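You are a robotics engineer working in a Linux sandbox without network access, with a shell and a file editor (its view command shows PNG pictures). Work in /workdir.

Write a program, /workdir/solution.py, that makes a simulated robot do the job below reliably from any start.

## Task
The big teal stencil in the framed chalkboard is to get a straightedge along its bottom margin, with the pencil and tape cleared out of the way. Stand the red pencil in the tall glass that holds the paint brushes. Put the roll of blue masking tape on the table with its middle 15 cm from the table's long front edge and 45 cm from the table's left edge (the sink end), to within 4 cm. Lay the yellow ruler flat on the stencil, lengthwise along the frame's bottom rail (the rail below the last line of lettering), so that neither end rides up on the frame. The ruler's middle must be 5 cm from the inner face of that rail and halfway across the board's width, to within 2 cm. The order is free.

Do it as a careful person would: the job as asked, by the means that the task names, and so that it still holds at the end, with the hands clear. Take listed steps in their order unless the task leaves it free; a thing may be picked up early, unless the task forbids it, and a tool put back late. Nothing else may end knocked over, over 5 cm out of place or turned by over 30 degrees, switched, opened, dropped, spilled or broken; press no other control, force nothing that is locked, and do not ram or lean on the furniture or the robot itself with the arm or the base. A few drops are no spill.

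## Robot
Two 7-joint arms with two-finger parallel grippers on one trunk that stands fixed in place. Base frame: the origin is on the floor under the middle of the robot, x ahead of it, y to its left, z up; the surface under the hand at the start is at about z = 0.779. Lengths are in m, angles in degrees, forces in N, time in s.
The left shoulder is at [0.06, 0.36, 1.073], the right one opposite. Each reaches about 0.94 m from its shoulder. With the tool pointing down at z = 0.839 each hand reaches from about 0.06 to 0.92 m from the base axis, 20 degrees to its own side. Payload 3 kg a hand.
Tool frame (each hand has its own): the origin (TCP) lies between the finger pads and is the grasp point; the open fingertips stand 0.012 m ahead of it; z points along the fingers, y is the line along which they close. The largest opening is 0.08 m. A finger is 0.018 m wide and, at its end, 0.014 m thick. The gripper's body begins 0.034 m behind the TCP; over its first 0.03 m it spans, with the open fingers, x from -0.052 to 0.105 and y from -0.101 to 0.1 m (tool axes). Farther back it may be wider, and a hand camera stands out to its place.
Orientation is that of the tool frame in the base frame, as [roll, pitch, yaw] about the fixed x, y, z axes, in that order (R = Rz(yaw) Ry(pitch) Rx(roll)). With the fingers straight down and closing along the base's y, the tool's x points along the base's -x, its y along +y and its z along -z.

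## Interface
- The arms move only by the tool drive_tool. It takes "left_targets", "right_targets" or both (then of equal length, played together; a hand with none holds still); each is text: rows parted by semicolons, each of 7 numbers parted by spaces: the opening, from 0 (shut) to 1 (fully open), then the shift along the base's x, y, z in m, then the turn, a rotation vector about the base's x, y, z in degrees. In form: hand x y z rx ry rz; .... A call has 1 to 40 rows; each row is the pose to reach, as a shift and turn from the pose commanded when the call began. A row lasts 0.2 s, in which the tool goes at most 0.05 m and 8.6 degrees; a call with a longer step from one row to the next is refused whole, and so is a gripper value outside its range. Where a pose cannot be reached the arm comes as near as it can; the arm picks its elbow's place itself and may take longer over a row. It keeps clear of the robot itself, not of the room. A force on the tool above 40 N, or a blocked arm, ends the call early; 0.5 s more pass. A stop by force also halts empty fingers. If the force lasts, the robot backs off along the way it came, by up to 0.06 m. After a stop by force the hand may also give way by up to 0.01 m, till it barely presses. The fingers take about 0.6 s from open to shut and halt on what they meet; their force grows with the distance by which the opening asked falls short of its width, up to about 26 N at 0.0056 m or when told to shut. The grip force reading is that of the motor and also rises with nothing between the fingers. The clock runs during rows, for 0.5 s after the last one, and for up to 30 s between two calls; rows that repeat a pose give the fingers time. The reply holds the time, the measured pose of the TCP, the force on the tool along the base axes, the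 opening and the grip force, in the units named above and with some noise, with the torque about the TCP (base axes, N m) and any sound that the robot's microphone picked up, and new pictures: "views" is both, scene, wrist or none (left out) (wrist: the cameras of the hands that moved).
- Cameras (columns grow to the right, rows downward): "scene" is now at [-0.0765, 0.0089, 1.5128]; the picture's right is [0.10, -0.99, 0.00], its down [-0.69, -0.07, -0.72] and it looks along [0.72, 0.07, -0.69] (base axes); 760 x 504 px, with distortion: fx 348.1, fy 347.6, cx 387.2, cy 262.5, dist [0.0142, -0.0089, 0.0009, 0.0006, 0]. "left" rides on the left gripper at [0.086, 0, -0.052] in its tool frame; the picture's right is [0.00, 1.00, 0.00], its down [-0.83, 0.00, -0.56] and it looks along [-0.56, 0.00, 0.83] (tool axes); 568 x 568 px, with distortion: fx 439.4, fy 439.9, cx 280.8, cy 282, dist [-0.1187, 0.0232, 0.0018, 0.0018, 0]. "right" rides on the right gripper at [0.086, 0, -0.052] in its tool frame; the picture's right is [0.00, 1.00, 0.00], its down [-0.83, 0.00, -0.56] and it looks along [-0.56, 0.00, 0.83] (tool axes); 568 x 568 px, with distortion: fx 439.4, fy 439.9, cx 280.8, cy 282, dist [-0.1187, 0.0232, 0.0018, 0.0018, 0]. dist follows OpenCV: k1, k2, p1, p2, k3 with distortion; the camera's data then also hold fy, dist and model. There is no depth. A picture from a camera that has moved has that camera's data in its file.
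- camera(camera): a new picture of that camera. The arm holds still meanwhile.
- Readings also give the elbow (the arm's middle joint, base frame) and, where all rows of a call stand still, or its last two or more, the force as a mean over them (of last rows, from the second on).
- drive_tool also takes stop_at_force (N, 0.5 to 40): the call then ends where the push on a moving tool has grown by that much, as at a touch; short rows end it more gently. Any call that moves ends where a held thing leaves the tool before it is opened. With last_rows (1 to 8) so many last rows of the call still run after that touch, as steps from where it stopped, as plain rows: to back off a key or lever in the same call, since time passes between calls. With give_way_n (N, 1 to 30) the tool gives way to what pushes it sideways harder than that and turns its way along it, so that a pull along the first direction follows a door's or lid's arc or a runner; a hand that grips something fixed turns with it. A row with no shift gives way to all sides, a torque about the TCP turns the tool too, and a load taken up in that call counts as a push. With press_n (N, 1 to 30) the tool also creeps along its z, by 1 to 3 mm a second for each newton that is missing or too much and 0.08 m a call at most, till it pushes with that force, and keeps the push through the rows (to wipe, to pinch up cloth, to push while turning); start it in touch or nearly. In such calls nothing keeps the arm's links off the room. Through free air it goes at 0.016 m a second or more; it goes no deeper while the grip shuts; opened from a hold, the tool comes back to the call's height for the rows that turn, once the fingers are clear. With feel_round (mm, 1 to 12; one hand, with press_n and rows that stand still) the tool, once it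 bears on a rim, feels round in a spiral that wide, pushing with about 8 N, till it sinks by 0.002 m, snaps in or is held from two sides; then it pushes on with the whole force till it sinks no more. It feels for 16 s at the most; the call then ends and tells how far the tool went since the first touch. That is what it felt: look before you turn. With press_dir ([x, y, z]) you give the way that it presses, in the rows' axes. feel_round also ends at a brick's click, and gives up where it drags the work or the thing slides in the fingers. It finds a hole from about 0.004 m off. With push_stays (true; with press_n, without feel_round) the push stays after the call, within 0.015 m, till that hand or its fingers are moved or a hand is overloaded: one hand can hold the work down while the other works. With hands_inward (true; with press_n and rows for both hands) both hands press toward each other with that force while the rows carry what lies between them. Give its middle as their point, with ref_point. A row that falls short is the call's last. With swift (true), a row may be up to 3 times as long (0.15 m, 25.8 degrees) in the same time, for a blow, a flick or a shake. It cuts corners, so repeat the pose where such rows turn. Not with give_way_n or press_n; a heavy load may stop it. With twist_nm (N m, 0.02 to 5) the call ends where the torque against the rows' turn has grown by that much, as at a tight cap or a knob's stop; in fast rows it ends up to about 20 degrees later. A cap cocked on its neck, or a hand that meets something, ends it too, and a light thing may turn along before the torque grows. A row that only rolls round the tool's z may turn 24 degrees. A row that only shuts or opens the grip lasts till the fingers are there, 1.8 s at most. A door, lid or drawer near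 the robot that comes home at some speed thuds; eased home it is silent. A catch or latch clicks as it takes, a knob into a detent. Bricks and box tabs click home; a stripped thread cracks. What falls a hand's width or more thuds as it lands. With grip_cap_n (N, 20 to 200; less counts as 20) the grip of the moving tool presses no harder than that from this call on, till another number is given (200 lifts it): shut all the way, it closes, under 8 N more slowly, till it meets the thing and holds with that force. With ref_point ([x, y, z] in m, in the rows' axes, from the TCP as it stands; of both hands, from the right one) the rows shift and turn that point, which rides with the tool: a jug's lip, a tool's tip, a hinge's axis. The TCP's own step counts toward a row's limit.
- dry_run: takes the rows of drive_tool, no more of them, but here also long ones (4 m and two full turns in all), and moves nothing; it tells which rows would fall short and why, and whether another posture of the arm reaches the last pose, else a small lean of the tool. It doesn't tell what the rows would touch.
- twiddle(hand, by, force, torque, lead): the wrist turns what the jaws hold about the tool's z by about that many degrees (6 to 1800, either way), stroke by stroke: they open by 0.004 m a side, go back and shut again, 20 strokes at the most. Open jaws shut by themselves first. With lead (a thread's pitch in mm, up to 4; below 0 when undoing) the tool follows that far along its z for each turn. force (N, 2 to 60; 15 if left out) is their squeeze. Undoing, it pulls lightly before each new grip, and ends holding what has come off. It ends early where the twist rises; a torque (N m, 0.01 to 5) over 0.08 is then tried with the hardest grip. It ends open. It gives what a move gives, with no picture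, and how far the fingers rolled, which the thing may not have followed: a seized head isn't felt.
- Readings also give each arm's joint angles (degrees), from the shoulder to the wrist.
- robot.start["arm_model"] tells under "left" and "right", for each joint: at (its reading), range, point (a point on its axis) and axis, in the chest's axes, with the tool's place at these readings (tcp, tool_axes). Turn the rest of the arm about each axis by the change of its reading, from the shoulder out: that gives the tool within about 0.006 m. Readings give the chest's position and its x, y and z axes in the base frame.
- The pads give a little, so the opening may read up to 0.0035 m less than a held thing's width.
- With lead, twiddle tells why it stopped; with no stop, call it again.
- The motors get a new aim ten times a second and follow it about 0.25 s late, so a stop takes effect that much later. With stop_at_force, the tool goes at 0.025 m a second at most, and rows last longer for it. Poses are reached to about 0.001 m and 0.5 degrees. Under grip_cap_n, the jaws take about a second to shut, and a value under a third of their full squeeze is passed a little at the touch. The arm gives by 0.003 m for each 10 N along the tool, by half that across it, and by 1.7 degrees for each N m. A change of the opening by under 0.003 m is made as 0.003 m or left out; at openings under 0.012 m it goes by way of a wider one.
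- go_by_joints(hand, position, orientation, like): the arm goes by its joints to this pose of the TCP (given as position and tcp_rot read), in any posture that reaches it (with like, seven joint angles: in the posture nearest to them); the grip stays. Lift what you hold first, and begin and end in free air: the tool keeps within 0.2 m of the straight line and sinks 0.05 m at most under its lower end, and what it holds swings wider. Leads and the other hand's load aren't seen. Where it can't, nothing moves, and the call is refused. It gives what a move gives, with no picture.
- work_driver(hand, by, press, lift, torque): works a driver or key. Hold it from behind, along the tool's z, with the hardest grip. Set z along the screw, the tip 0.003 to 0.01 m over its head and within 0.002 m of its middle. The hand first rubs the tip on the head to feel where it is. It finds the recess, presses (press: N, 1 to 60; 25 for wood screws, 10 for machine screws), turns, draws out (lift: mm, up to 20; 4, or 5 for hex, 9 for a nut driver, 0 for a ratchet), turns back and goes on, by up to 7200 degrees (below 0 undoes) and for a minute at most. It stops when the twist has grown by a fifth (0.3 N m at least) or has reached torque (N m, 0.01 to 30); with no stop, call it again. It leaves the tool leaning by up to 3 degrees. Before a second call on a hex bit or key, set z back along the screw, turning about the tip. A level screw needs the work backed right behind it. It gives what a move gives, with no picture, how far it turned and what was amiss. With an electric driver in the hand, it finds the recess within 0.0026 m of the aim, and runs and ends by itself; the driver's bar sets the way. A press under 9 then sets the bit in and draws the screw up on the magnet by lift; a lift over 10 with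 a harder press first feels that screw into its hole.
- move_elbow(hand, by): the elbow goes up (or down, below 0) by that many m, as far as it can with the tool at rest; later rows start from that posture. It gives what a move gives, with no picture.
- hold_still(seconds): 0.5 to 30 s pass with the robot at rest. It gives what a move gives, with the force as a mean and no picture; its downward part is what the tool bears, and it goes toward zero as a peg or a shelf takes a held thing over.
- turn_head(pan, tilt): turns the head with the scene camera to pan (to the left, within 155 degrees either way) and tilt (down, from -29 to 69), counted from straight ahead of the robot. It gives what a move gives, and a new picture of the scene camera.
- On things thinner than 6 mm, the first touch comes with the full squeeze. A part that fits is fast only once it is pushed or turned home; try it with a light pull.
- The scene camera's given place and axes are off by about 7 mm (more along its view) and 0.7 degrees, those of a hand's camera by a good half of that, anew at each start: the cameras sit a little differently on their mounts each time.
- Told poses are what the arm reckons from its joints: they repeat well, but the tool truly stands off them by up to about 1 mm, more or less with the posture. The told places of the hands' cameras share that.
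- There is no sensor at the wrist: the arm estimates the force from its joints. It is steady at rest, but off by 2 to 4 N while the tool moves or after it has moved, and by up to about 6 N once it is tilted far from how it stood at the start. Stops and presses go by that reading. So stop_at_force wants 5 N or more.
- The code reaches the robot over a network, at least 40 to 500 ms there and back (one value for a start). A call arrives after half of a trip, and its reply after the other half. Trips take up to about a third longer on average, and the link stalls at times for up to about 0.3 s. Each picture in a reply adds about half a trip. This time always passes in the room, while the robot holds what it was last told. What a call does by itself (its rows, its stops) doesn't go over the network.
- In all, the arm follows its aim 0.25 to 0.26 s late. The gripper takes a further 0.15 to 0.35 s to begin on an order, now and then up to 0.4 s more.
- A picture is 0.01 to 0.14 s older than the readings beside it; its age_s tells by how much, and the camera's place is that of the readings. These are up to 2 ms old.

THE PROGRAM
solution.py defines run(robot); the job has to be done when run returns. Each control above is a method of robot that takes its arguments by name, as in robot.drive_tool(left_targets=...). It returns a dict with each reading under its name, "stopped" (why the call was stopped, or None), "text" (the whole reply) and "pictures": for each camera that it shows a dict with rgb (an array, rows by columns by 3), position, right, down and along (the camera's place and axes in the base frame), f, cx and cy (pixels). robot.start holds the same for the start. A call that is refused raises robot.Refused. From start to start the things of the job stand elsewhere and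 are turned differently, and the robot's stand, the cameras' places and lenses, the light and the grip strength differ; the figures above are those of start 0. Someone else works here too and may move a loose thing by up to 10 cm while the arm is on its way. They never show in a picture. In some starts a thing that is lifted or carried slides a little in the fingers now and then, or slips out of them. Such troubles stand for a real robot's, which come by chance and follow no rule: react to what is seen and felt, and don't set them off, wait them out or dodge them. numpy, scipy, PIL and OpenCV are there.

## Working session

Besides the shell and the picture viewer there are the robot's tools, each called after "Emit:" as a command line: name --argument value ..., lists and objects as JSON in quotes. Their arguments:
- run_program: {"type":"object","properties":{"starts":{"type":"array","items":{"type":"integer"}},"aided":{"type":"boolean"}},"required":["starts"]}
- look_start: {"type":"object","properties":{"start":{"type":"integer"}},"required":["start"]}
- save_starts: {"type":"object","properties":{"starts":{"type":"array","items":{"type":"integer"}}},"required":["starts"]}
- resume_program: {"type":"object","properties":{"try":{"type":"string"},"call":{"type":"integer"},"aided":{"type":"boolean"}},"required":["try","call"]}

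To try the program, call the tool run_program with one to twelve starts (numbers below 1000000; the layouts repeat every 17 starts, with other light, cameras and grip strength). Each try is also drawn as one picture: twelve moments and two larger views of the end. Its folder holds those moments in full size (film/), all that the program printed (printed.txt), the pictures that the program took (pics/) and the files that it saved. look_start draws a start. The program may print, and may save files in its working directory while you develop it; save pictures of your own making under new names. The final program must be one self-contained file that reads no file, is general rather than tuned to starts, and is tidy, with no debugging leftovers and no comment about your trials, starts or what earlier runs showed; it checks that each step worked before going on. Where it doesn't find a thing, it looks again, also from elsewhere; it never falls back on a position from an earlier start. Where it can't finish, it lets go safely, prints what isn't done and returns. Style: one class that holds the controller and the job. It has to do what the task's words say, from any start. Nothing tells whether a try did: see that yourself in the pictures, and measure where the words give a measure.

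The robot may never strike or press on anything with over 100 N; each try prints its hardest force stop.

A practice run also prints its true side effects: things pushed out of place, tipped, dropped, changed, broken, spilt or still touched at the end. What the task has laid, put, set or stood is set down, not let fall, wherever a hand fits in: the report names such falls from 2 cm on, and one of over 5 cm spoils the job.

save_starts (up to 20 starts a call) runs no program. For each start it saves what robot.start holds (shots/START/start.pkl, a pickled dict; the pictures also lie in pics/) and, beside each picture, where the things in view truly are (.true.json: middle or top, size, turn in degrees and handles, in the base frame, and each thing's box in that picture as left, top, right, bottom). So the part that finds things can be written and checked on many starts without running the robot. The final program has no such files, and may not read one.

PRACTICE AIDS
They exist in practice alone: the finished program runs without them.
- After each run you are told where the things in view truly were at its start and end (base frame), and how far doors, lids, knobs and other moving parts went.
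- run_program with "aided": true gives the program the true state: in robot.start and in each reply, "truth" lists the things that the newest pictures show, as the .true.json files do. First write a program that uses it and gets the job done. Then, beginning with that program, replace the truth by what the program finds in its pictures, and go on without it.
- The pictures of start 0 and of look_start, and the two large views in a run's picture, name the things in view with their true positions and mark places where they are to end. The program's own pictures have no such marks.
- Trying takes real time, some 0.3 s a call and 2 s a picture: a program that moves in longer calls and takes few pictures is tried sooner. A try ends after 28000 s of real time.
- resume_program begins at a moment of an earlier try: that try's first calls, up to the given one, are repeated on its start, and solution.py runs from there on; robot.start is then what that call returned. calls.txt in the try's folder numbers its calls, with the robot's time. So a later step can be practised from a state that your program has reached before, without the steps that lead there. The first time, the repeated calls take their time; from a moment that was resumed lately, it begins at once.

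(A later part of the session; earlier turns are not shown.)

```bash
cd /workdir; grep -v '^dry' runs/009_start1/log.txt | cut -c1-220 | head -330
```

```text
#1 3.6 l [0.4009 0.5797 1.1887]  F [0.2, -1.8, -0.6] w 0.0799 [ -7 -30 -20 129 -10  80 -23] 
#2 6.8 r [ 0.4002 -0.5795  1.1892]  F [1.6, 0.3, -0.2] w 0.0799 [ -6 -30 -21 129 -11  80 -23] 
>> see_stencil [ 0.714 -0.04   0.   ]
#5 12.3 r [ 0.6661 -0.1624  1.0994]  F [1.9, 0.9, -0.5] w 0.0799 [ 16  37   3  58  -2 110  -1] 
#6 picture 1 right
   dry: right hand would fall short: row 1 (row 1: the arm is stretched; short by 0.066 m and 9.0 degrees; no clear posture reaches the last pose from here; it does wit
#9 15.2 r [ 0.6    -0.0097  1.0987]  F [1.7, 0.7, 0.0] w 0.0799 [27 24  6 80  4 86 32] 
#10 picture 2 right
#12 19.2 r [ 0.6332 -0.1414  1.0981]  F [2.6, 0.3, -0.4] w 0.0799 [ 17  12  -4 101  27  72  74] 
#13 picture 3 right
>> calibrate right [-4.8633 -3.7031  5.7383  1.4723  1.7921  0.4162]
#14 23.3 r [ 0.3988 -0.5809  1.1896]  F [1.7, 1.7, -0.3] w 0.0799 [  5 -33 -30 129 -16  81 -19] 
#16 27.6 l [0.6654 0.1202 1.101 ]  F [-0.1, -0.8, -1.7] w 0.0799 [ 13  34   6  64  12 102  39] 
#17 picture 4 left
   dry: left hand would fall short: row 1 (row 1: the arm is stretched; short by 0.102 m and 11.0 degrees; no clear posture reaches the last pose from here; it does wit
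#20 30.1 l [ 0.6002 -0.0701  1.0984]  F [-0.7, 0.5, -0.3] w 0.0799 [29 35 11 64  1 92 39] 
#21 picture 5 left
   dry: left hand would fall short: row 2 (row 2: the arm is stretched; short by 0.022 m and 36.0 degrees; no clear posture reaches the last pose from here; it does wit
#24 34.1 l [0.609  0.0227 1.098 ]  F [-0.8, -2.0, -0.7] w 0.0799 [ 20  24  17  82 -13  86 -31] 
#25 picture 6 left
>> calibrate left [-7.2245  3.1565 -1.7191  2.864   0.6643  2.6219]
   dry: left hand would fall short: row 1, 2 (row 1: the arm is stretched; short by 0.011 m and 6.0 degrees; no clear posture reaches the last pose from here)
#28 37.9 l [ 0.6039 -0.0405  1.1686]  F [0.2, 0.4, -0.9] w 0.0799 [ 28  34  11  54   1 102  37] 
#29 picture 7 left
>> see_frame (array([ 0.5567, -0.051 , -0.0078]), np.float64(0.23699458628777587))
#31 42.5 l [0.4061 0.6206 1.1694]  F [0.5, -1.1, -1.3] w 0.0799 [ -8 -10 -21 112 -15  99 -28] 
#32 picture 8 left
>> see_corner [0.212 0.749 0.   ]
#33 44.4 l [0.3997 0.5796 1.1877]  F [0.7, 1.0, -0.6] w 0.0799 [ -6 -31 -22 129 -11  80 -22] 
#36 53.1 l [ 0.2972 -0.0225  1.1007]  F [-1.3, -1.0, 0.5] w 0.0799 [ 17 -10  31 123  23  84  41] 
#37 picture 9 left
>> see ruler reach 0.25 sure 1.83 [  0.2511  -0.0295 -85.    ] err [ 0.1 -0.5] ang -85.0
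#38 58.1 l [0.3991 0.5787 1.1884]  F [0.2, 0.2, 0.4] w 0.0799 [ -6 -31 -21 129 -11  80 -22] 
   dry: left hand would fall short: row 2 (row 2: the arm is stretched; short by 0.021 m and 1.0 degrees; no clear posture reaches the last pose from here; it does with
#42 62.5 l [0.7084 0.4259 1.0995]  F [-1.5, -0.3, 0.4] w 0.0799 [  3  27 -12  76   4  90  -8] 
#43 picture 10 left
>> see glass reach 0.25 sure 1.27 [0.805 0.483 0.   ] err [425. 693.] ang -125.0
   dry: left hand would fall short: row 1 (row 1: the arm is stretched; short by 0.111 m and 9.0 degrees; no clear posture reaches the last pose from here)
   dry: left hand would fall short: row 1 (row 1: the arm is stretched; short by 0.056 m and 0.0 degrees; no clear posture reaches the last pose from here; it does with
#47 64.6 l [0.7875 0.4832 1.098 ]  F [0.2, 1.4, -0.3] w 0.0799 [ -3  39 -11  59   7  84 -13] 
#48 picture 11 left
>> see glass reach 0.25 sure 1.27 [0.828 0.504 0.   ] err [448. 714.] ang -125.0
   dry: left hand would fall short: row 1 (row 1: the arm is stretched; short by 0.084 m and 20.0 degrees; no clear posture reaches the last pose from here)
   dry: left hand would fall short: row 1 (row 1: the arm is stretched; short by 0.045 m and 9.0 degrees; no clear posture reaches the last pose from here)
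#52 66.9 l [0.8105 0.5044 1.099 ]  F [-0.7, -0.9, 0.6] w 0.0799 [ -6  49 -11  40   8  91 -13] 
#53 picture 12 left
>> see glass reach 0.25 sure 1.34 [0.836 0.512 0.   ] err [456. 722.] ang -125.0
>> survey True
   dry: left hand would fall short: row 1, 2 (row 1: the arm is stretched; short by 0.091 m and 4.0 degrees; no clear posture reaches the last pose from here)
   dry: left hand would fall short: row 2 (row 2: the arm is stretched; short by 0.088 m and 2.0 degrees; no clear posture reaches the last pose from here; it does with
#57 71.2 l [ 0.6423 -0.0399  1.0993]  F [0.2, 1.3, -0.5] w 0.0799 [34 29  1 74 -1 77 35] 
#58 picture 13 left
>> see tape reach 0.25 sure 3.16 [0.649 0.069 0.   ] err [-1. -1.] ang -90.0
   dry: left hand would fall short: row 1 (row 1: the arm is stretched; short by 0.038 m and 8.0 degrees; no clear posture reaches the last pose from here; it does with
#61 73.0 l [0.6407 0.0689 1.0991]  F [-2.2, -1.7, -0.8] w 0.0799 [24 25  1 78  5 88 24] 
#62 picture 14 left
>> see tape reach 0.25 sure 3.15 [0.649 0.07  0.   ] err [-1. -0.] ang -90.0
>> choose_grip ('left', array([-0.   , -0.047,  0.   ]))
#64 74.4 l [0.6493 0.0239 1.0986]  F [-0.4, 0.3, -1.6] w 0.05 [31 23 -2 83  1 75 29] 
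#65 76.5 l [0.6488 0.0214 0.852 ]  F [-0.2, 1.4, -0.5] w 0.05 [31 38 -1 97  1 45 30] 
#66 picture 15 left
>> see tape reach 0.03 sure 1.39 [0.649 0.069 0.   ] err [-1. -1.] ang -90.0
#67 79.1 l [0.6496 0.0222 0.8085]  F [-0.1, 0.9, -1.2] w 0.05 [31 43 -1 96  1 41 29] 
#68 80.1 l [0.6484 0.0225 0.8055]  F [0.1, 0.3, 0.4] w 0.05 [30 43 -1 96  1 41 30] 
>> lower None
#69 81.5 l [0.6485 0.0224 0.8056]  F [-0.2, 0.5, -0.2] w 0.0189 [30 43 -1 96  1 41 29] 
#70 82.8 l [0.6479 0.0226 0.8685]  F [-0.6, -0.2, -3.3] w 0.0189 [30 36 -1 97  1 46 30] rel [-0.0003  0.0474  0.0043] -88.0 0
#72 86.1 l [0.3624 0.2518 0.8696]  F [1.1, -1.1, -1.3] w 0.0189 [ 24 -13  -5 170  -4  23  22] rel [0.0002 0.0472 0.0039] -88.0 0
#73 89.6 l [0.3624 0.2516 0.8036]  F [-1.2, -0.1, -0.5] w 0.0189 [ 25   4  -4 169   5   7  16] rel [-0.0004  0.0474  0.0044] -89.0 0
#74 91.5 l [0.3625 0.2516 0.796 ] stopped in row 6 (left hand): TOUCH; the commanded pose now lies on the row's li F [-0.9, -0.2, 0.5] w 0.0189 [ 25   6  -4 168   4   5  17] rel [-0.0006  0.0464  0.0041] -89.0 0
>> lower 0.796
#75 92.3 l [0.3626 0.2515 0.7976]  F [0.1, 0.0, -2.3] w 0.0189 [ 25   6  -4 168   4   6  17] rel [-0.0005  0.0465  0.0047] -88.0 0
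#76 93.7 l [0.3628 0.2515 0.7977]  F [0.1, 0.0, -1.3] w 0.05 [ 25   6  -4 168   4   6  17] 
#77 95.0 l [0.3618 0.252  0.8695]  F [0.3, 0.0, -1.3] w 0.05 [ 25 -13  -6 170  -4  23  22] 
>> do_tape False
#78 96.8 l [0.3619 0.2518 1.0985]  F [0.0, 0.7, -2.0] w 0.05 [ 24 -43  -4 153  -2  70  22] 
#80 98.3 l [0.4187 0.2994 1.0998]  F [-1.4, 0.3, -0.5] w 0.0799 [ 22 -18 -13 130   0  92  10] 
#81 picture 16 left
>> see tape reach 0.25 sure 3.33 [0.363 0.299 0.   ] err [0. 0.] ang -88.0
>> do_tape True
   dry: left hand would fall short: row 2 (row 2: the arm is stretched; short by 0.185 m and 0.0 degrees; no clear posture reaches the last pose from here)
   dry: left hand would fall short: row 2 (row 2: the arm is stretched; short by 0.105 m and 3.0 degrees; no clear posture reaches the last pose from here)
   dry: left hand would fall short: row 2 (row 2: the arm is stretched; short by 0.006 m and 0.0 degrees; no clear posture reaches the last pose from here; it does with
#86 102.1 l [0.766  0.5118 1.0983]  F [0.6, 0.2, -0.5] w 0.0799 [  7  24 -24  88  16  56 -21] 
#87 picture 17 left
>> see glass reach 0.25 sure 1.27 [0.81  0.515 0.   ] err [430. 725.] ang -125.0
   dry: left hand would fall short: row 1 (row 1: the arm is stretched; short by 0.059 m and 23.0 degrees; no clear posture reaches the last pose from here)
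   dry: left hand would fall short: row 1 (row 1: the arm is stretched; short by 0.024 m and 10.0 degrees; no clear posture reaches the last pose from here; it does wit
#91 104.1 l [0.7929 0.515  1.0988]  F [-1.1, -1.1, 0.6] w 0.0799 [  0  43 -23  54  15  86 -18] 
#92 picture 18 left
>> see glass reach 0.25 sure 1.29 [0.829 0.516 0.   ] err [449. 726.] ang -125.0
   dry: left hand would fall short: row 1 (row 1: the arm is stretched; short by 0.083 m and 23.0 degrees; no clear posture reaches the last pose from here)
   dry: left hand would fall short: row 1 (row 1: the arm is stretched; short by 0.044 m and 10.0 degrees; no clear posture reaches the last pose from here)
#96 105.9 l [0.811  0.5157 1.0996]  F [-0.3, -0.2, -0.1] w 0.0799 [ -6  56 -20  28  17  97 -15] 
#97 picture 19 left
>> see glass reach 0.25 sure 1.27 [0.837 0.517 0.   ] err [457. 727.] ang -125.0
>> see_eraser False
>> see_free_side 39
#98 110.2 l [0.4015 0.5792 1.1887]  F [0.0, 0.5, -0.3] w 0.0799 [ -3 -31 -23 129 -12  80 -21] 
   dry: right hand would fall short: row 3 (row 3: the arm is stretched; short by 0.118 m and 4.0 degrees; no clear posture reaches the last pose from here)
#101 115.1 r [ 0.7018 -0.04    1.1003]  F [1.7, 0.5, -0.7] w 0.0799 [ 26  46  -1  43   6 101  25] 
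#102 picture 20 right
>> see pencil reach 0.25 sure 2.29 [  0.6319  -0.1185 -70.    ] err [0.9 1.5] ang -70.0
#104 117.5 r [ 0.6879 -0.119   1.0983]  F [2.8, 0.3, -0.3] w 0.0799 [ 18  52   0  32   9 119  21] 
#105 picture 21 right
>> see pencil reach 0.25 sure 2.26 [  0.6316  -0.1182 -70.    ] err [0.6 1.8] ang -70.0
>> choose_grip ('right', array([-0.069,  0.   ,  0.   ]))
>> choose_grip ('right', array([0, 0, 0]))
#108 122.4 r [ 0.6313 -0.1172  1.0988]  F [1.5, 2.2, 0.8] w 0.0218 [ 38  12 -16  99   4  69  90] 
#109 124.4 r [ 0.6321 -0.1178  0.8514]  F [2.1, 0.4, -0.1] w 0.0218 [ 38  31 -15 111  12  39  85] 
#110 picture 22 right
>> see pencil reach 0.03 sure 2.21 [  0.6326  -0.1184 -69.5   ] err [1.6 1.6] ang -70.0
#111 127.1 r [ 0.6322 -0.1188  0.8075]  F [2.0, 1.4, 0.0] w 0.0218 [ 36  36 -13 110  14  36  83] 
#112 129.0 r [ 0.6331 -0.1187  0.8023] stopped in row 6 (right hand): TOUCH; the commanded pose now lies on the row's l F [2.0, 0.2, -0.4] w 0.0218 [ 36  36 -13 110  14  34  83] 
>> lower 0.8023
#113 129.8 r [ 0.6331 -0.1185  0.8033]  F [1.9, 0.1, -1.3] w 0.0218 [ 36  36 -13 110  14  35  83] 
#114 131.2 r [ 0.6328 -0.1184  0.8029]  F [1.3, -0.2, -1.0] w 0.0059 [ 36  36 -13 110  14  35  83] 
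#115 132.4 r [ 0.6324 -0.119   0.8691]  F [1.9, 2.9, -0.5] w 0.0059 [ 38  29 -15 112  11  41  85] rel [-0.0008 -0.0008  0.0111] -69.0 14
#117 133.8 r [ 0.6464 -0.1006  0.8691]  F [2.5, -0.1, 1.0] w 0.0059 [ 41  32 -18 106  14  44 105] rel [-0.0004 -0.0003  0.0101] -90.0 14
#118 136.8 r [ 0.6468 -0.1006  0.8132]  F [0.6, 1.0, -0.6] w 0.0059 [ 40  38 -16 106  17  38 104] rel [-0.0014  0.0002  0.0102] -90.0 14
#119 138.9 r [ 0.6471 -0.1006  0.8027] stopped in row 7 (right hand): TOUCH; the commanded pose now lies on the row's l F [0.8, 1.4, 1.0] w 0.0059 [ 39  40 -16 105  17  38 103] rel [-0.0014 -0.0001  0.0107] -90.0 15
>> lower 0.8027
#120 139.8 r [ 0.6472 -0.1004  0.8048]  F [2.0, 0.0, 0.8] w 0.0059 [ 39  39 -16 105  17  38 103] rel [-0.0016 -0.0002  0.0108] -90.0 15
#121 141.2 r [ 0.6464 -0.1006  0.8047]  F [2.5, -0.3, -0.7] w 0.0222 [ 39  39 -16 105  16  38 103] 
#122 142.4 r [ 0.646  -0.1008  0.8696]  F [1.6, -0.2, -1.3] w 0.0222 [ 41  32 -18 106  14  44 105] 
>> do_pencil False
#123 144.2 r [ 0.647  -0.1004  1.0988]  F [1.9, 0.6, 0.0] w 0.0222 [ 42  17 -21  94   6  71 110] 
#124 147.7 r [ 0.399  -0.5805  1.1886]  F [1.7, 0.3, -0.3] w 0.0799 [ 30 -46 -45 128 -31  88  -4] 
   dry: left hand would fall short: row 2 (row 2: the arm is stretched; short by 0.17 m and 8.0 degrees; no clear posture reaches the last pose from here)
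   dry: left hand would fall short: row 2 (row 2: the arm is stretched; short by 0.095 m and 2.0 degrees; no clear posture reaches the last pose from here)
   dry: left hand would fall short: row 2 (row 2: the arm is stretched; short by 0.008 m and 0.0 degrees; no clear posture reaches the last pose from here; it does with
#129 150.9 l [0.7675 0.5171 1.0989]  F [0.4, 0.5, -0.4] w 0.0799 [  2  24 -19  87  13  56 -20] 
#130 picture 23 left
>> see glass reach 0.25 sure 1.27 [0.811 0.518 0.   ] err [431. 728.] ang -125.0
   dry: left hand would fall short: row 1 (row 1: the arm is stretched; short by 0.06 m and 24.0 degrees; no clear posture reaches the last pose from here)
   dry: left hand would fall short: row 1 (row 1: the arm is stretched; short by 0.024 m and 10.0 degrees; no clear posture reaches the last pose from here; it does wit
#134 153.5 l [0.7915 0.5187 1.0992]  F [0.4, 0.1, -1.3] w 0.0799 [ -2  42 -18  53  12  86 -17] 
#135 picture 24 left
>> see glass reach 0.25 sure 1.26 [0.829 0.518 0.   ] err [449. 728.] ang -125.0
   dry: left hand would fall short: row 1 (row 1: the arm is stretched; short by 0.084 m and 23.0 degrees; no clear posture reaches the last pose from here)
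   dry: left hand would fall short: row 1 (row 1: the arm is stretched; short by 0.045 m and 10.0 degrees; no clear posture reaches the last pose from here)
#139 155.4 l [0.8124 0.5184 1.0985]  F [-0.1, 0.0, 0.2] w 0.0799 [ -6  54 -16  32  13  94 -15] 
#140 picture 25 left
>> see glass reach 0.25 sure 1.27 [0.837 0.518 0.   ] err [457. 728.] ang -125.0
>> see_eraser False
>> see_free_side 45
#141 158.8 l [0.3992 0.5799 1.1893]  F [0.4, 0.0, -0.8] w 0.0799 [  2 -33 -28 129 -14  81 -19] 
   dry: right hand would fall short: row 2 (row 2: the arm is stretched; short by 0.023 m and 1.0 degrees; no clear posture reaches the last pose from here; it does wit
#144 162.5 r [ 0.6341 -0.1008  1.0992]  F [1.6, 1.4, 0.4] w 0.0799 [ 51  25 -36  83  18  88  14] 
#145 picture 26 right
>> see pencil reach 0.25 sure 2.19 [  0.6468  -0.0988 -90.    ] err [0.8 2.2] ang -90.0
>> choose_grip ('right', array([-0.069,  0.   ,  0.   ]))
>> choose_grip ('right', array([0, 0, 0]))
#148 166.9 r [ 0.6467 -0.0982  1.0988]  F [2.9, 0.7, -1.4] w 0.0226 [ 66  22 -50  93  18  72 103] 
#149 169.0 r [ 0.6469 -0.1     0.8514]  F [-0.6, 1.6, -0.4] w 0.0226 [ 59  41 -39 104  34  47  93] 
#150 picture 27 right
>> see pencil reach 0.03 sure 2.20 [  0.6477  -0.0993 -89.5   ] err [1.7 1.7] ang -90.0
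#151 171.7 r [ 0.6482 -0.0988  0.8092]  F [0.6, 1.0, 1.1] w 0.0226 [ 57  45 -36 104  37  44  91] 
#152 173.7 r [ 0.6476 -0.0981  0.8022] stopped in row 7 (right hand): TOUCH; the commanded pose now lies on the row's l F [0.2, 1.3, 1.5] w 0.0133 [ 56  46 -35 103  37  43  91] 
>> lower 0.8022
#153 175.0 r [ 0.6473 -0.0989  0.8026]  F [1.5, 1.1, 0.1] w 0.0218 [ 56  46 -35 103  37  43  91] 
#154 176.6 r [ 0.6473 -0.0989  0.8027]  F [1.1, 0.7, -0.5] w 0.0059 [ 57  46 -35 103  37  43  91] 
#155 177.8 r [ 0.6471 -0.0994  0.8689]  F [2.0, 0.4, -1.4] w 0.0059 [ 59  39 -39 105  32  49  94] rel [-0.0016 -0.0001  0.0099] -90.0 14
#157 178.8 r [ 0.6468 -0.1001  0.8687]  F [0.8, -0.4, -0.3] w 0.0059 [ 60  38 -39 105  32  48  94] rel [-0.0019  0.0002  0.0107] -90.0 13
#158 181.8 r [ 0.6468 -0.1001  0.8134]  F [2.0, 0.3, 0.8] w 0.0059 [ 56  44 -35 104  36  44  92] rel [-0.0019  0.0002  0.0104] -90.0 14
#159 184.2 r [ 0.6466 -0.1004  0.8026] stopped in row 9 (right hand): TOUCH; the commanded pose now lies on the row's l F [1.8, -0.3, 0.8] w 0.0059 [ 56  45 -34 104  36  42  92] rel [-0.0016  0.0004  0.0106] -90.0 14
>> lower 0.8026
#160 185.1 r [ 0.6467 -0.1     0.8046]  F [1.4, -0.3, 0.2] w 0.0059 [ 56  45 -34 104  36  42  92] rel [-0.002   0.0003  0.0106] -90.0 14
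< truncated lines 170-175 >
...: the arm is stretched; short by 0.17 m and 8.0 degrees; no clear posture reaches the last pose from here)
   dry: left hand would fall short: row 2 (row 2: the arm is stretched; short by 0.095 m and 2.0 degrees; no clear posture reaches the last pose from here)
   dry: left hand would fall short: row 2 (row 2: the arm is stretched; short by 0.008 m and 0.0 degrees; no clear posture reaches the last pose from here; it does with
#169 197.0 l [0.768  0.5171 1.0992]  F [0.1, 0.5, 0.3] w 0.0799 [  7  25 -24  87  16  57 -22] 
#170 picture 28 left
>> see glass reach 0.25 sure 1.27 [0.811 0.517 0.   ] err [431. 727.] ang -125.0
   dry: left hand would fall short: row 1 (row 1: the arm is stretched; short by 0.06 m and 24.0 degrees; no clear posture reaches the last pose from here)
   dry: left hand would fall short: row 1 (row 1: the arm is stretched; short by 0.024 m and 10.0 degrees; no clear posture reaches the last pose from here; it does wit
#174 199.1 l [0.7931 0.5181 1.0992]  F [0.0, 0.1, 0.5] w 0.0799 [  0  44 -23  52  16  86 -18] 
#175 picture 29 left
>> see glass reach 0.25 sure 1.28 [0.829 0.518 0.   ] err [449. 728.] ang -125.0
   dry: left hand would fall short: row 1 (row 1: the arm is stretched; short by 0.085 m and 23.0 degrees; no clear posture reaches the last pose from here)
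   dry: left hand would fall short: row 1 (row 1: the arm is stretched; short by 0.044 m and 10.0 degrees; no clear posture reaches the last pose from here)
#179 201.4 l [0.8121 0.5172 1.0991]  F [-1.4, -0.1, -0.2] w 0.0799 [ -5  55 -21  32  17  95 -16] 
#180 picture 30 left
>> see glass reach 0.25 sure 1.30 [0.837 0.517 0.   ] err [457. 727.] ang -125.0
>> see_eraser False
>> see_free_side 33
#181 204.9 l [0.3993 0.58   1.1884]  F [-0.2, 0.9, -0.8] w 0.0799 [  5 -34 -30 129 -16  81 -18] 
   dry: right hand would fall short: row 2 (row 2: the arm is stretched; short by 0.022 m and 1.0 degrees; no clear posture reaches the last pose from here; it does wit
#184 209.5 r [ 0.6324 -0.1021  1.0995]  F [1.8, 1.8, -0.7] w 0.0799 [ 155  -37 -114   83  -26   90   41] 
#185 picture 31 right
>> see pencil reach 0.25 sure 2.23 [  0.646   -0.1006 -90.5   ] err [-0.   1.4] ang -90.0
   dry: right hand would fall short: row 3, 4, 5 (row 3: joint 1, 7 at its end (1 is at the shoulder); short by 0.013 m and 15.0 degrees; another posture of the arm rea
#187 214.7 r [ 0.4006 -0.578   1.1887]  F [1.2, 1.7, -0.2] w 0.0799 [ 48 -60 -51 126 -43  99   8] 
>> choose_grip ('left', array([-0.069,  0.   ,  0.   ]))
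#189 219.6 l [ 0.6477 -0.0299  1.1003]  F [0.0, 0.6, -0.1] w 0.0218 [ 38  29  -6  73   3  78 -59] 
#190 222.4 l [ 0.6456 -0.0331  0.8499]  F [-0.3, 0.6, -0.2] w 0.0218 [ 37  43  -4  89   3  48 -59] 
#191 picture 32 left
>> see pencil reach 0.03 sure 0.96 [ 0.6462 -0.0741 89.5   ] err [ 0.2 27.9] ang -90.0
SETBACK do_pencil RuntimeError('the pencil has moved') t 222.4
#192 224.7 l [ 0.6463 -0.0326  1.0987]  F [0.7, 1.0, -1.4] w 0.0218 [ 38  29  -5  74   2  77 -58] 
   dry: left hand would fall short: row 2, 3 (row 2: the arm is stretched; short by 0.084 m and 13.0 degrees; no clear posture reaches the last pose from here)
   dry: left hand would fall short: row 3 (row 3: the arm is stretched; short by 0.165 m and 26.0 degrees; no clear posture reaches the last pose from here)
   dry: left hand would fall short: row 3 (row 3: the arm is stretched; short by 0.011 m and 2.0 degrees; no clear posture reaches the last pose from here; it does with
#197 228.8 l [0.7672 0.5162 1.1001]  F [-0.9, -0.3, -0.5] w 0.0799 [ 12  26 -30  87  20  57 -24] 
#198 picture 33 left
>> see glass reach 0.25 sure 1.27 [0.811 0.518 0.   ] err [431. 728.] ang -125.0
   dry: left hand would fall short: row 1, 2 (row 1: the arm is stretched; short by 0.01 m and 4.0 degrees; no clear posture reaches the last pose from here)
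   dry: left hand would fall short: row 1 (row 1: the arm is stretched; short by 0.025 m and 10.0 degrees; no clear posture reaches the last pose from here; it does wit
#202 230.8 l [0.7938 0.5178 1.0985]  F [-0.7, 0.2, 0.1] w 0.0799 [  2  45 -28  51  19  88 -19] 
#203 picture 34 left
>> see glass reach 0.25 sure 1.28 [0.829 0.518 0.   ] err [449. 728.] ang -125.0
   dry: left hand would fall short: row 1 (row 1: the arm is stretched; short by 0.084 m and 23.0 degrees; no clear posture reaches the last pose from here)
   dry: left hand would fall short: row 1 (row 1: the arm is stretched; short by 0.044 m and 10.0 degrees; no clear posture reaches the last pose from here)
#207 232.4 l [0.8109 0.5189 1.0991]  F [0.7, 0.5, 0.4] w 0.0799 [ -3  55 -26  32  21  96 -17] 
#208 picture 35 left
>> see glass reach 0.25 sure 1.26 [0.836 0.518 0.   ] err [456. 728.] ang -125.0
>> see_eraser False
>> see_free_side 39
#209 236.6 l [0.4021 0.5794 1.1885]  F [-0.6, 0.3, -0.8] w 0.0799 [  8 -34 -32 129 -17  81 -17] 
   dry: right hand would fall short: row 2 (row 2: the arm is stretched; short by 0.021 m and 1.0 degrees; no clear posture reaches the last pose from here; it does wit
#212 240.3 r [ 0.633  -0.0995  1.099 ]  F [1.6, 2.2, 0.5] w 0.0799 [ 156  -37 -114   83  -26   91   41] 
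#213 picture 36 right
>> see pencil reach 0.25 sure 2.21 [  0.6462  -0.1012 -90.5   ] err [0.2 0.8] ang -90.0
   dry: right hand would fall short: row 3, 4, 5 (row 3: joint 1, 7 at its end (1 is at the shoulder); short by 0.012 m and 15.0 degrees; another posture of the arm rea
#215 244.8 r [ 0.3997 -0.5817  1.1894]  F [0.7, 0.9, 0.4] w 0.0799 [ 47 -60 -51 126 -43  99   8] 
>> choose_grip ('left', array([-0.069,  0.   ,  0.   ]))
#217 249.7 l [ 0.6446 -0.0311  1.0997]  F [0.8, -0.2, -0.2] w 0.0222 [ 41  28 -10  75   5  77 -59] 
#218 251.8 l [ 0.6467 -0.0322  0.8509]  F [-1.1, 0.1, 0.2] w 0.0222 [ 40  43  -8  88   7  49 -61] 
#219 picture 37 left
>> see pencil reach 0.03 sure 0.96 [  0.6459  -0.0627 -91.    ] err [-0.1 39.3] ang -90.0
SETBACK do_pencil RuntimeError('the pencil has moved') t 251.8
#220 254.8 l [ 0.6475 -0.0329  1.0981]  F [-0.7, 1.4, -0.1] w 0.0222 [ 40  30  -9  73   5  78 -59] 
   dry: left hand would fall short: row 2, 3 (row 2: the arm is stretched; short by 0.081 m and 12.0 degrees; no clear posture reaches the last pose from here)
   dry: left hand would fall short: row 3 (row 3: the arm is stretched; short by 0.163 m and 25.0 degrees; no clear posture reaches the last pose from here)
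   dry: left hand would fall short: row 3 (row 3: the arm is stretched; short by 0.009 m and 1.0 degrees; no clear posture reaches the last pose from here; it does with
#225 259.2 l [0.766  0.5175 1.0992]  F [-0.1, 1.5, -0.8] w 0.0799 [ 13  26 -32  87  20  57 -24] 
#226 picture 38 left
>> see glass reach 0.25 sure 1.26 [0.81  0.518 0.   ] err [430. 728.] ang -125.0
   dry: left hand would fall short: row 1 (row 1: the arm is stretched; short by 0.06 m and 24.0 degrees; no clear posture reaches the last pose from here)
   dry: left hand would fall short: row 1 (row 1: the arm is stretched; short by 0.024 m and 10.0 degrees; no clear posture reaches the last pose from here; it does wit
#230 261.1 l [0.7921 0.5183 1.1   ]  F [-1.7, -0.1, 0.1] w 0.0799 [  3  44 -30  53  20  87 -20] 
#231 picture 39 left
>> see glass reach 0.25 sure 1.28 [0.828 0.518 0.   ] err [448. 728.] ang -125.0
   dry: left hand would fall short: row 1 (row 1: the arm is stretched; short by 0.083 m and 23.0 degrees; no clear posture reaches the last pose from here)
   dry: left hand would fall short: row 1 (row 1: the arm is stretched; short by 0.044 m and 10.0 degrees; no clear posture reaches the last pose from here)
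#235 263.1 l [0.8111 0.5177 1.0976]  F [-0.2, 0.6, -0.1] w 0.0799 [ -4  56 -27  30  22  96 -16] 
#236 picture 40 left
>> see glass reach 0.25 sure 1.30 [0.837 0.517 0.   ] err [457. 727.] ang -125.0
>> see_eraser False
>> see_free_side 60
#237 266.5 l [0.4    0.58   1.1889]  F [1.2, 0.6, 0.2] w 0.0799 [  9 -35 -33 129 -18  82 -16] 
   dry: right hand would fall short: row 2 (row 2: the arm is stretched; short by 0.021 m and 1.0 degrees; no clear posture reaches the last pose from here; it does wit
#240 271.0 r [ 0.6324 -0.1027  1.0992]  F [2.4, 0.3, -0.6] w 0.0799 [ 154  -37 -114   84  -26   90   41] 
#241 picture 41 right
>> see pencil reach 0.25 sure 2.19 [  0.6464  -0.1008 -90.    ] err [0.4 1.2] ang -90.0
   dry: right hand would fall short: row 3, 4, 5 (row 3: joint 1, 7 at its end (1 is at the shoulder); short by 0.012 m and 14.0 degrees; another posture of the arm rea
#243 275.4 r [ 0.3995 -0.5808  1.1896]  F [0.0, 1.0, -0.3] w 0.0799 [ 48 -60 -51 125 -43 100   8] 
>> choose_grip ('left', array([-0.069,  0.   ,  0.   ]))
#245 279.6 l [ 0.6463 -0.0312  1.0995]  F [0.5, 0.7, -2.0] w 0.0222 [ 42  29 -11  74   5  77 -59] 
#246 281.8 l [ 0.6467 -0.0323  0.8507]  F [-0.5, 0.0, 0.0] w 0.0222 [ 41  43  -9  88   8  49 -61] 
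#247 picture 42 left
>> see pencil reach 0.03 sure 0.97 [ 0.6466 -0.0733 89.5   ] err [ 0.6 28.7] ang -90.0
SETBACK do_pencil RuntimeError('the pencil has moved') t 281.8
#248 284.1 l [ 0.6466 -0.0318  1.099 ]  F [0.5, -0.3, -0.2] w 0.0222 [ 41  29 -10  74   5  77 -59] 
   dry: left hand would fall short: row 2, 3 (row 2: the arm is stretched; short by 0.085 m and 13.0 degrees; no clear posture reaches the last pose from here)
   dry: left hand would fall short: row 3 (row 3: the arm is stretched; short by 0.165 m and 26.0 degrees; no clear posture reaches the last pose from here)
   dry: left hand would fall short: row 3 (row 3: the arm is stretched; short by 0.013 m and 2.0 degrees; no clear posture reaches the last pose from here; it does with
#253 288.3 l [0.767  0.5164 1.0991]  F [-0.7, -0.6, -0.6] w 0.0799 [ 15  27 -35  86  23  58 -25] 
#254 picture 43 left
>> see glass reach 0.25 sure 1.29 [0.811 0.517 0.   ] err [431. 727.] ang -125.0
   dry: left hand would fall short: row 1 (row 1: the arm is stretched; short by 0.06 m and 24.0 degrees; no clear posture reaches the last pose from here)
   dry: left hand would fall short: row 1 (row 1: the arm is stretched; short by 0.025 m and 10.0 degrees; no clear posture reaches the last pose from here; it does wit
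#258 290.2 l [0.7926 0.5168 1.0995]  F [-0.9, 1.3, -1.6] w 0.0799 [  5  45 -32  53  22  87 -20] 
#259 picture 44 left
>> see glass reach 0.25 sure 1.30 [0.829 0.517 0.   ] err [449. 727.] ang -125.0
   dry: left hand would fall short: row 1 (row 1: the arm is stretched; short by 0.085 m and 23.0 degrees; no clear posture reaches the last pose from here)
   dry: left hand would fall short: row 1 (row 1: the arm is stretched; short by 0.045 m and 10.0 degrees; no clear posture reaches the last pose from here)
#263 292.0 l [0.8114 0.5165 1.0981]  F [0.1, 0.3, -0.8] w 0.0799 [ -4  55 -24  31  20  96 -17] 
#264 picture 45 left
>> see glass reach 0.25 sure 1.29 [0.837 0.517 0.   ] err [457. 727.] ang -125.0
>> see_eraser False
>> see_free_side 21
#265 296.2 l [0.4021 0.581  1.1897]  F [-0.3, 0.2, -1.2] w 0.0799 [  0 -31 -26 128 -13  81 -20] 
   dry: right hand would fall short: row 2 (row 2: the arm is stretched; short by 0.022 m and 1.0 degrees; no clear posture reaches the last pose from here; it does wit
#268 300.0 r [ 0.6337 -0.0989  1.0982]  F [0.5, 1.1, 0.0] w 0.0799 [ 156  -37 -114   83  -26   91   41] 
#269 picture 46 right
>> see pencil reach 0.25 sure 2.19 [  0.6471  -0.1004 -90.    ] err [1.1 1.6] ang -90.0
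   dry: right hand would fall short: row 3, 4, 5 (row 3: joint 1, 7 at its end (1 is at the shoulder); short by 0.011 m and 14.0 degrees; another posture of the arm rea
#271 305.2 r [ 0.4005 -0.5791  1.1888]  F [0.8, 0.3, -1.6] w 0.0799 [ 48 -60 -51 125 -43  99   8] 
>> choose_grip ('left', array([-0.069,  0.   ,  0.   ]))
#273 310.2 l [ 0.6456 -0.0308  1.1002]  F [-1.0, -0.1, -0.3] w 0.0222 [ 34  28   0  75   0  77 -56] 
#274 312.4 l [ 0.6479 -0.031   0.8503]  F [0.1, 0.6, -1.2] w 0.0222 [ 32  43   1  89  -2  49 -56] 
#275 picture 47 left
>> see pencil reach 0.03 sure 0.89 [ 0.6475 -0.0663 91.    ] err [ 1.5 35.7] ang -90.0
SETBACK do_pencil RuntimeError('the pencil has moved') t 312.4
#276 315.5 l [ 0.6473 -0.0323  1.098 ]  F [-0.1, 0.7, -0.1] w 0.0222 [ 33  29   1  74  -1  77 -56] 
   dry: left hand would fall short: row 2, 3 (row 2: the arm is stretched; short by 0.089 m and 13.0 degrees; no clear posture reaches the last pose from here)
   dry: left hand would fall short: row 3 (row 3: the arm is stretched; short by 0.167 m and 26.0 degrees; no clear posture reaches the last pose from here)
   dry: left hand would fall short: row 3 (row 3: the arm is stretched; short by 0.013 m and 2.0 degrees; no clear posture reaches the last pose from here; it does with
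#281 319.6 l [0.7677 0.5171 1.1001]  F [-0.7, -1.1, -0.6] w 0.0799 [  6  24 -23  87  16  56 -22] 
#282 picture 48 left
>> see glass reach 0.25 sure 1.28 [0.811 0.518 0.   ] err [431. 728.] ang -125.0
   dry: left hand would fall short: row 1, 2 (row 1: the arm is stretched; short by 0.012 m and 5.0 degrees; no clear posture reaches the last pose from here)
   dry: left hand would fall short: row 1 (row 1: the arm is stretched; short by 0.025 m and 10.0 degrees; no clear posture reaches the last pose from here)
#286 321.5 l [0.793  0.5183 1.098 ]  F [-0.7, -0.1, -0.5] w 0.0799 [  0  44 -22  52  14  86 -18] 
#287 picture 49 left
>> see glass reach 0.25 sure 1.24 [0.829 0.518 0.   ] err [449. 728.] ang -125.0
   dry: left hand would fall short: row 1 (row 1: the arm is stretched; short by 0.086 m and 24.0 degrees; no clear posture reaches the last pose from here)
   dry: left hand would fall short: row 1 (row 1: the arm is stretched; short by 0.045 m and 10.0 degrees; no clear posture reaches the last pose from here)
#291 323.2 l [0.8111 0.5176 1.0977]  F [-0.7, 0.0, -1.1] w 0.0799 [ -6  56 -20  30  16  96 -16] 
#292 picture 50 left
>> see glass reach 0.25 sure 1.25 [0.836 0.518 0.   ] err [456. 728.] ang -125.0
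>> see_eraser False
>> see_free_side 33
#293 326.7 l [0.401  0.5798 1.1899]  F [-0.2, -0.2, -0.9] w 0.0799 [ -5 -31 -22 129 -11  80 -22] 
   dry: right hand would fall short: row 2 (row 2: the arm is stretched; short by 0.022 m and 1.0 degrees; no clear posture reaches the last pose from here; it does wit
#296 330.6 r [ 0.6339 -0.0997  1.098 ]  F [1.4, 1.9, -0.2] w 0.0799 [ 156  -37 -114   83  -26   90   41] 
#297 picture 51 right
>> see pencil reach 0.25 sure 2.19 [  0.6464  -0.101  -90.5   ] err [0.4 1. ] ang -90.0
   dry: right hand would fall short: row 3, 4, 5 (row 3: joint 1, 7 at its end (1 is at the shoulder); short by 0.011 m and 15.0 degrees; another posture of the arm rea
#299 334.9 r [ 0.3995 -0.5811  1.1905]  F [1.8, 1.4, 0.8] w 0.0799 [ 48 -60 -51 125 -43  99   8] 
>> choose_grip ('left', array([-0.069,  0.   ,  0.   ]))
#301 339.0 l [ 0.6466 -0.0319  1.0996]  F [-0.2, 0.2, 0.0] w 0.0218 [ 29  29   6  73  -3  78 -55] 
#302 341.1 l [ 0.6476 -0.032   0.8511]  F [-0.4, -0.3, 0.6] w 0.0218 [ 30  43   5  88  -4  49 -54] 
#303 picture 52 left
```

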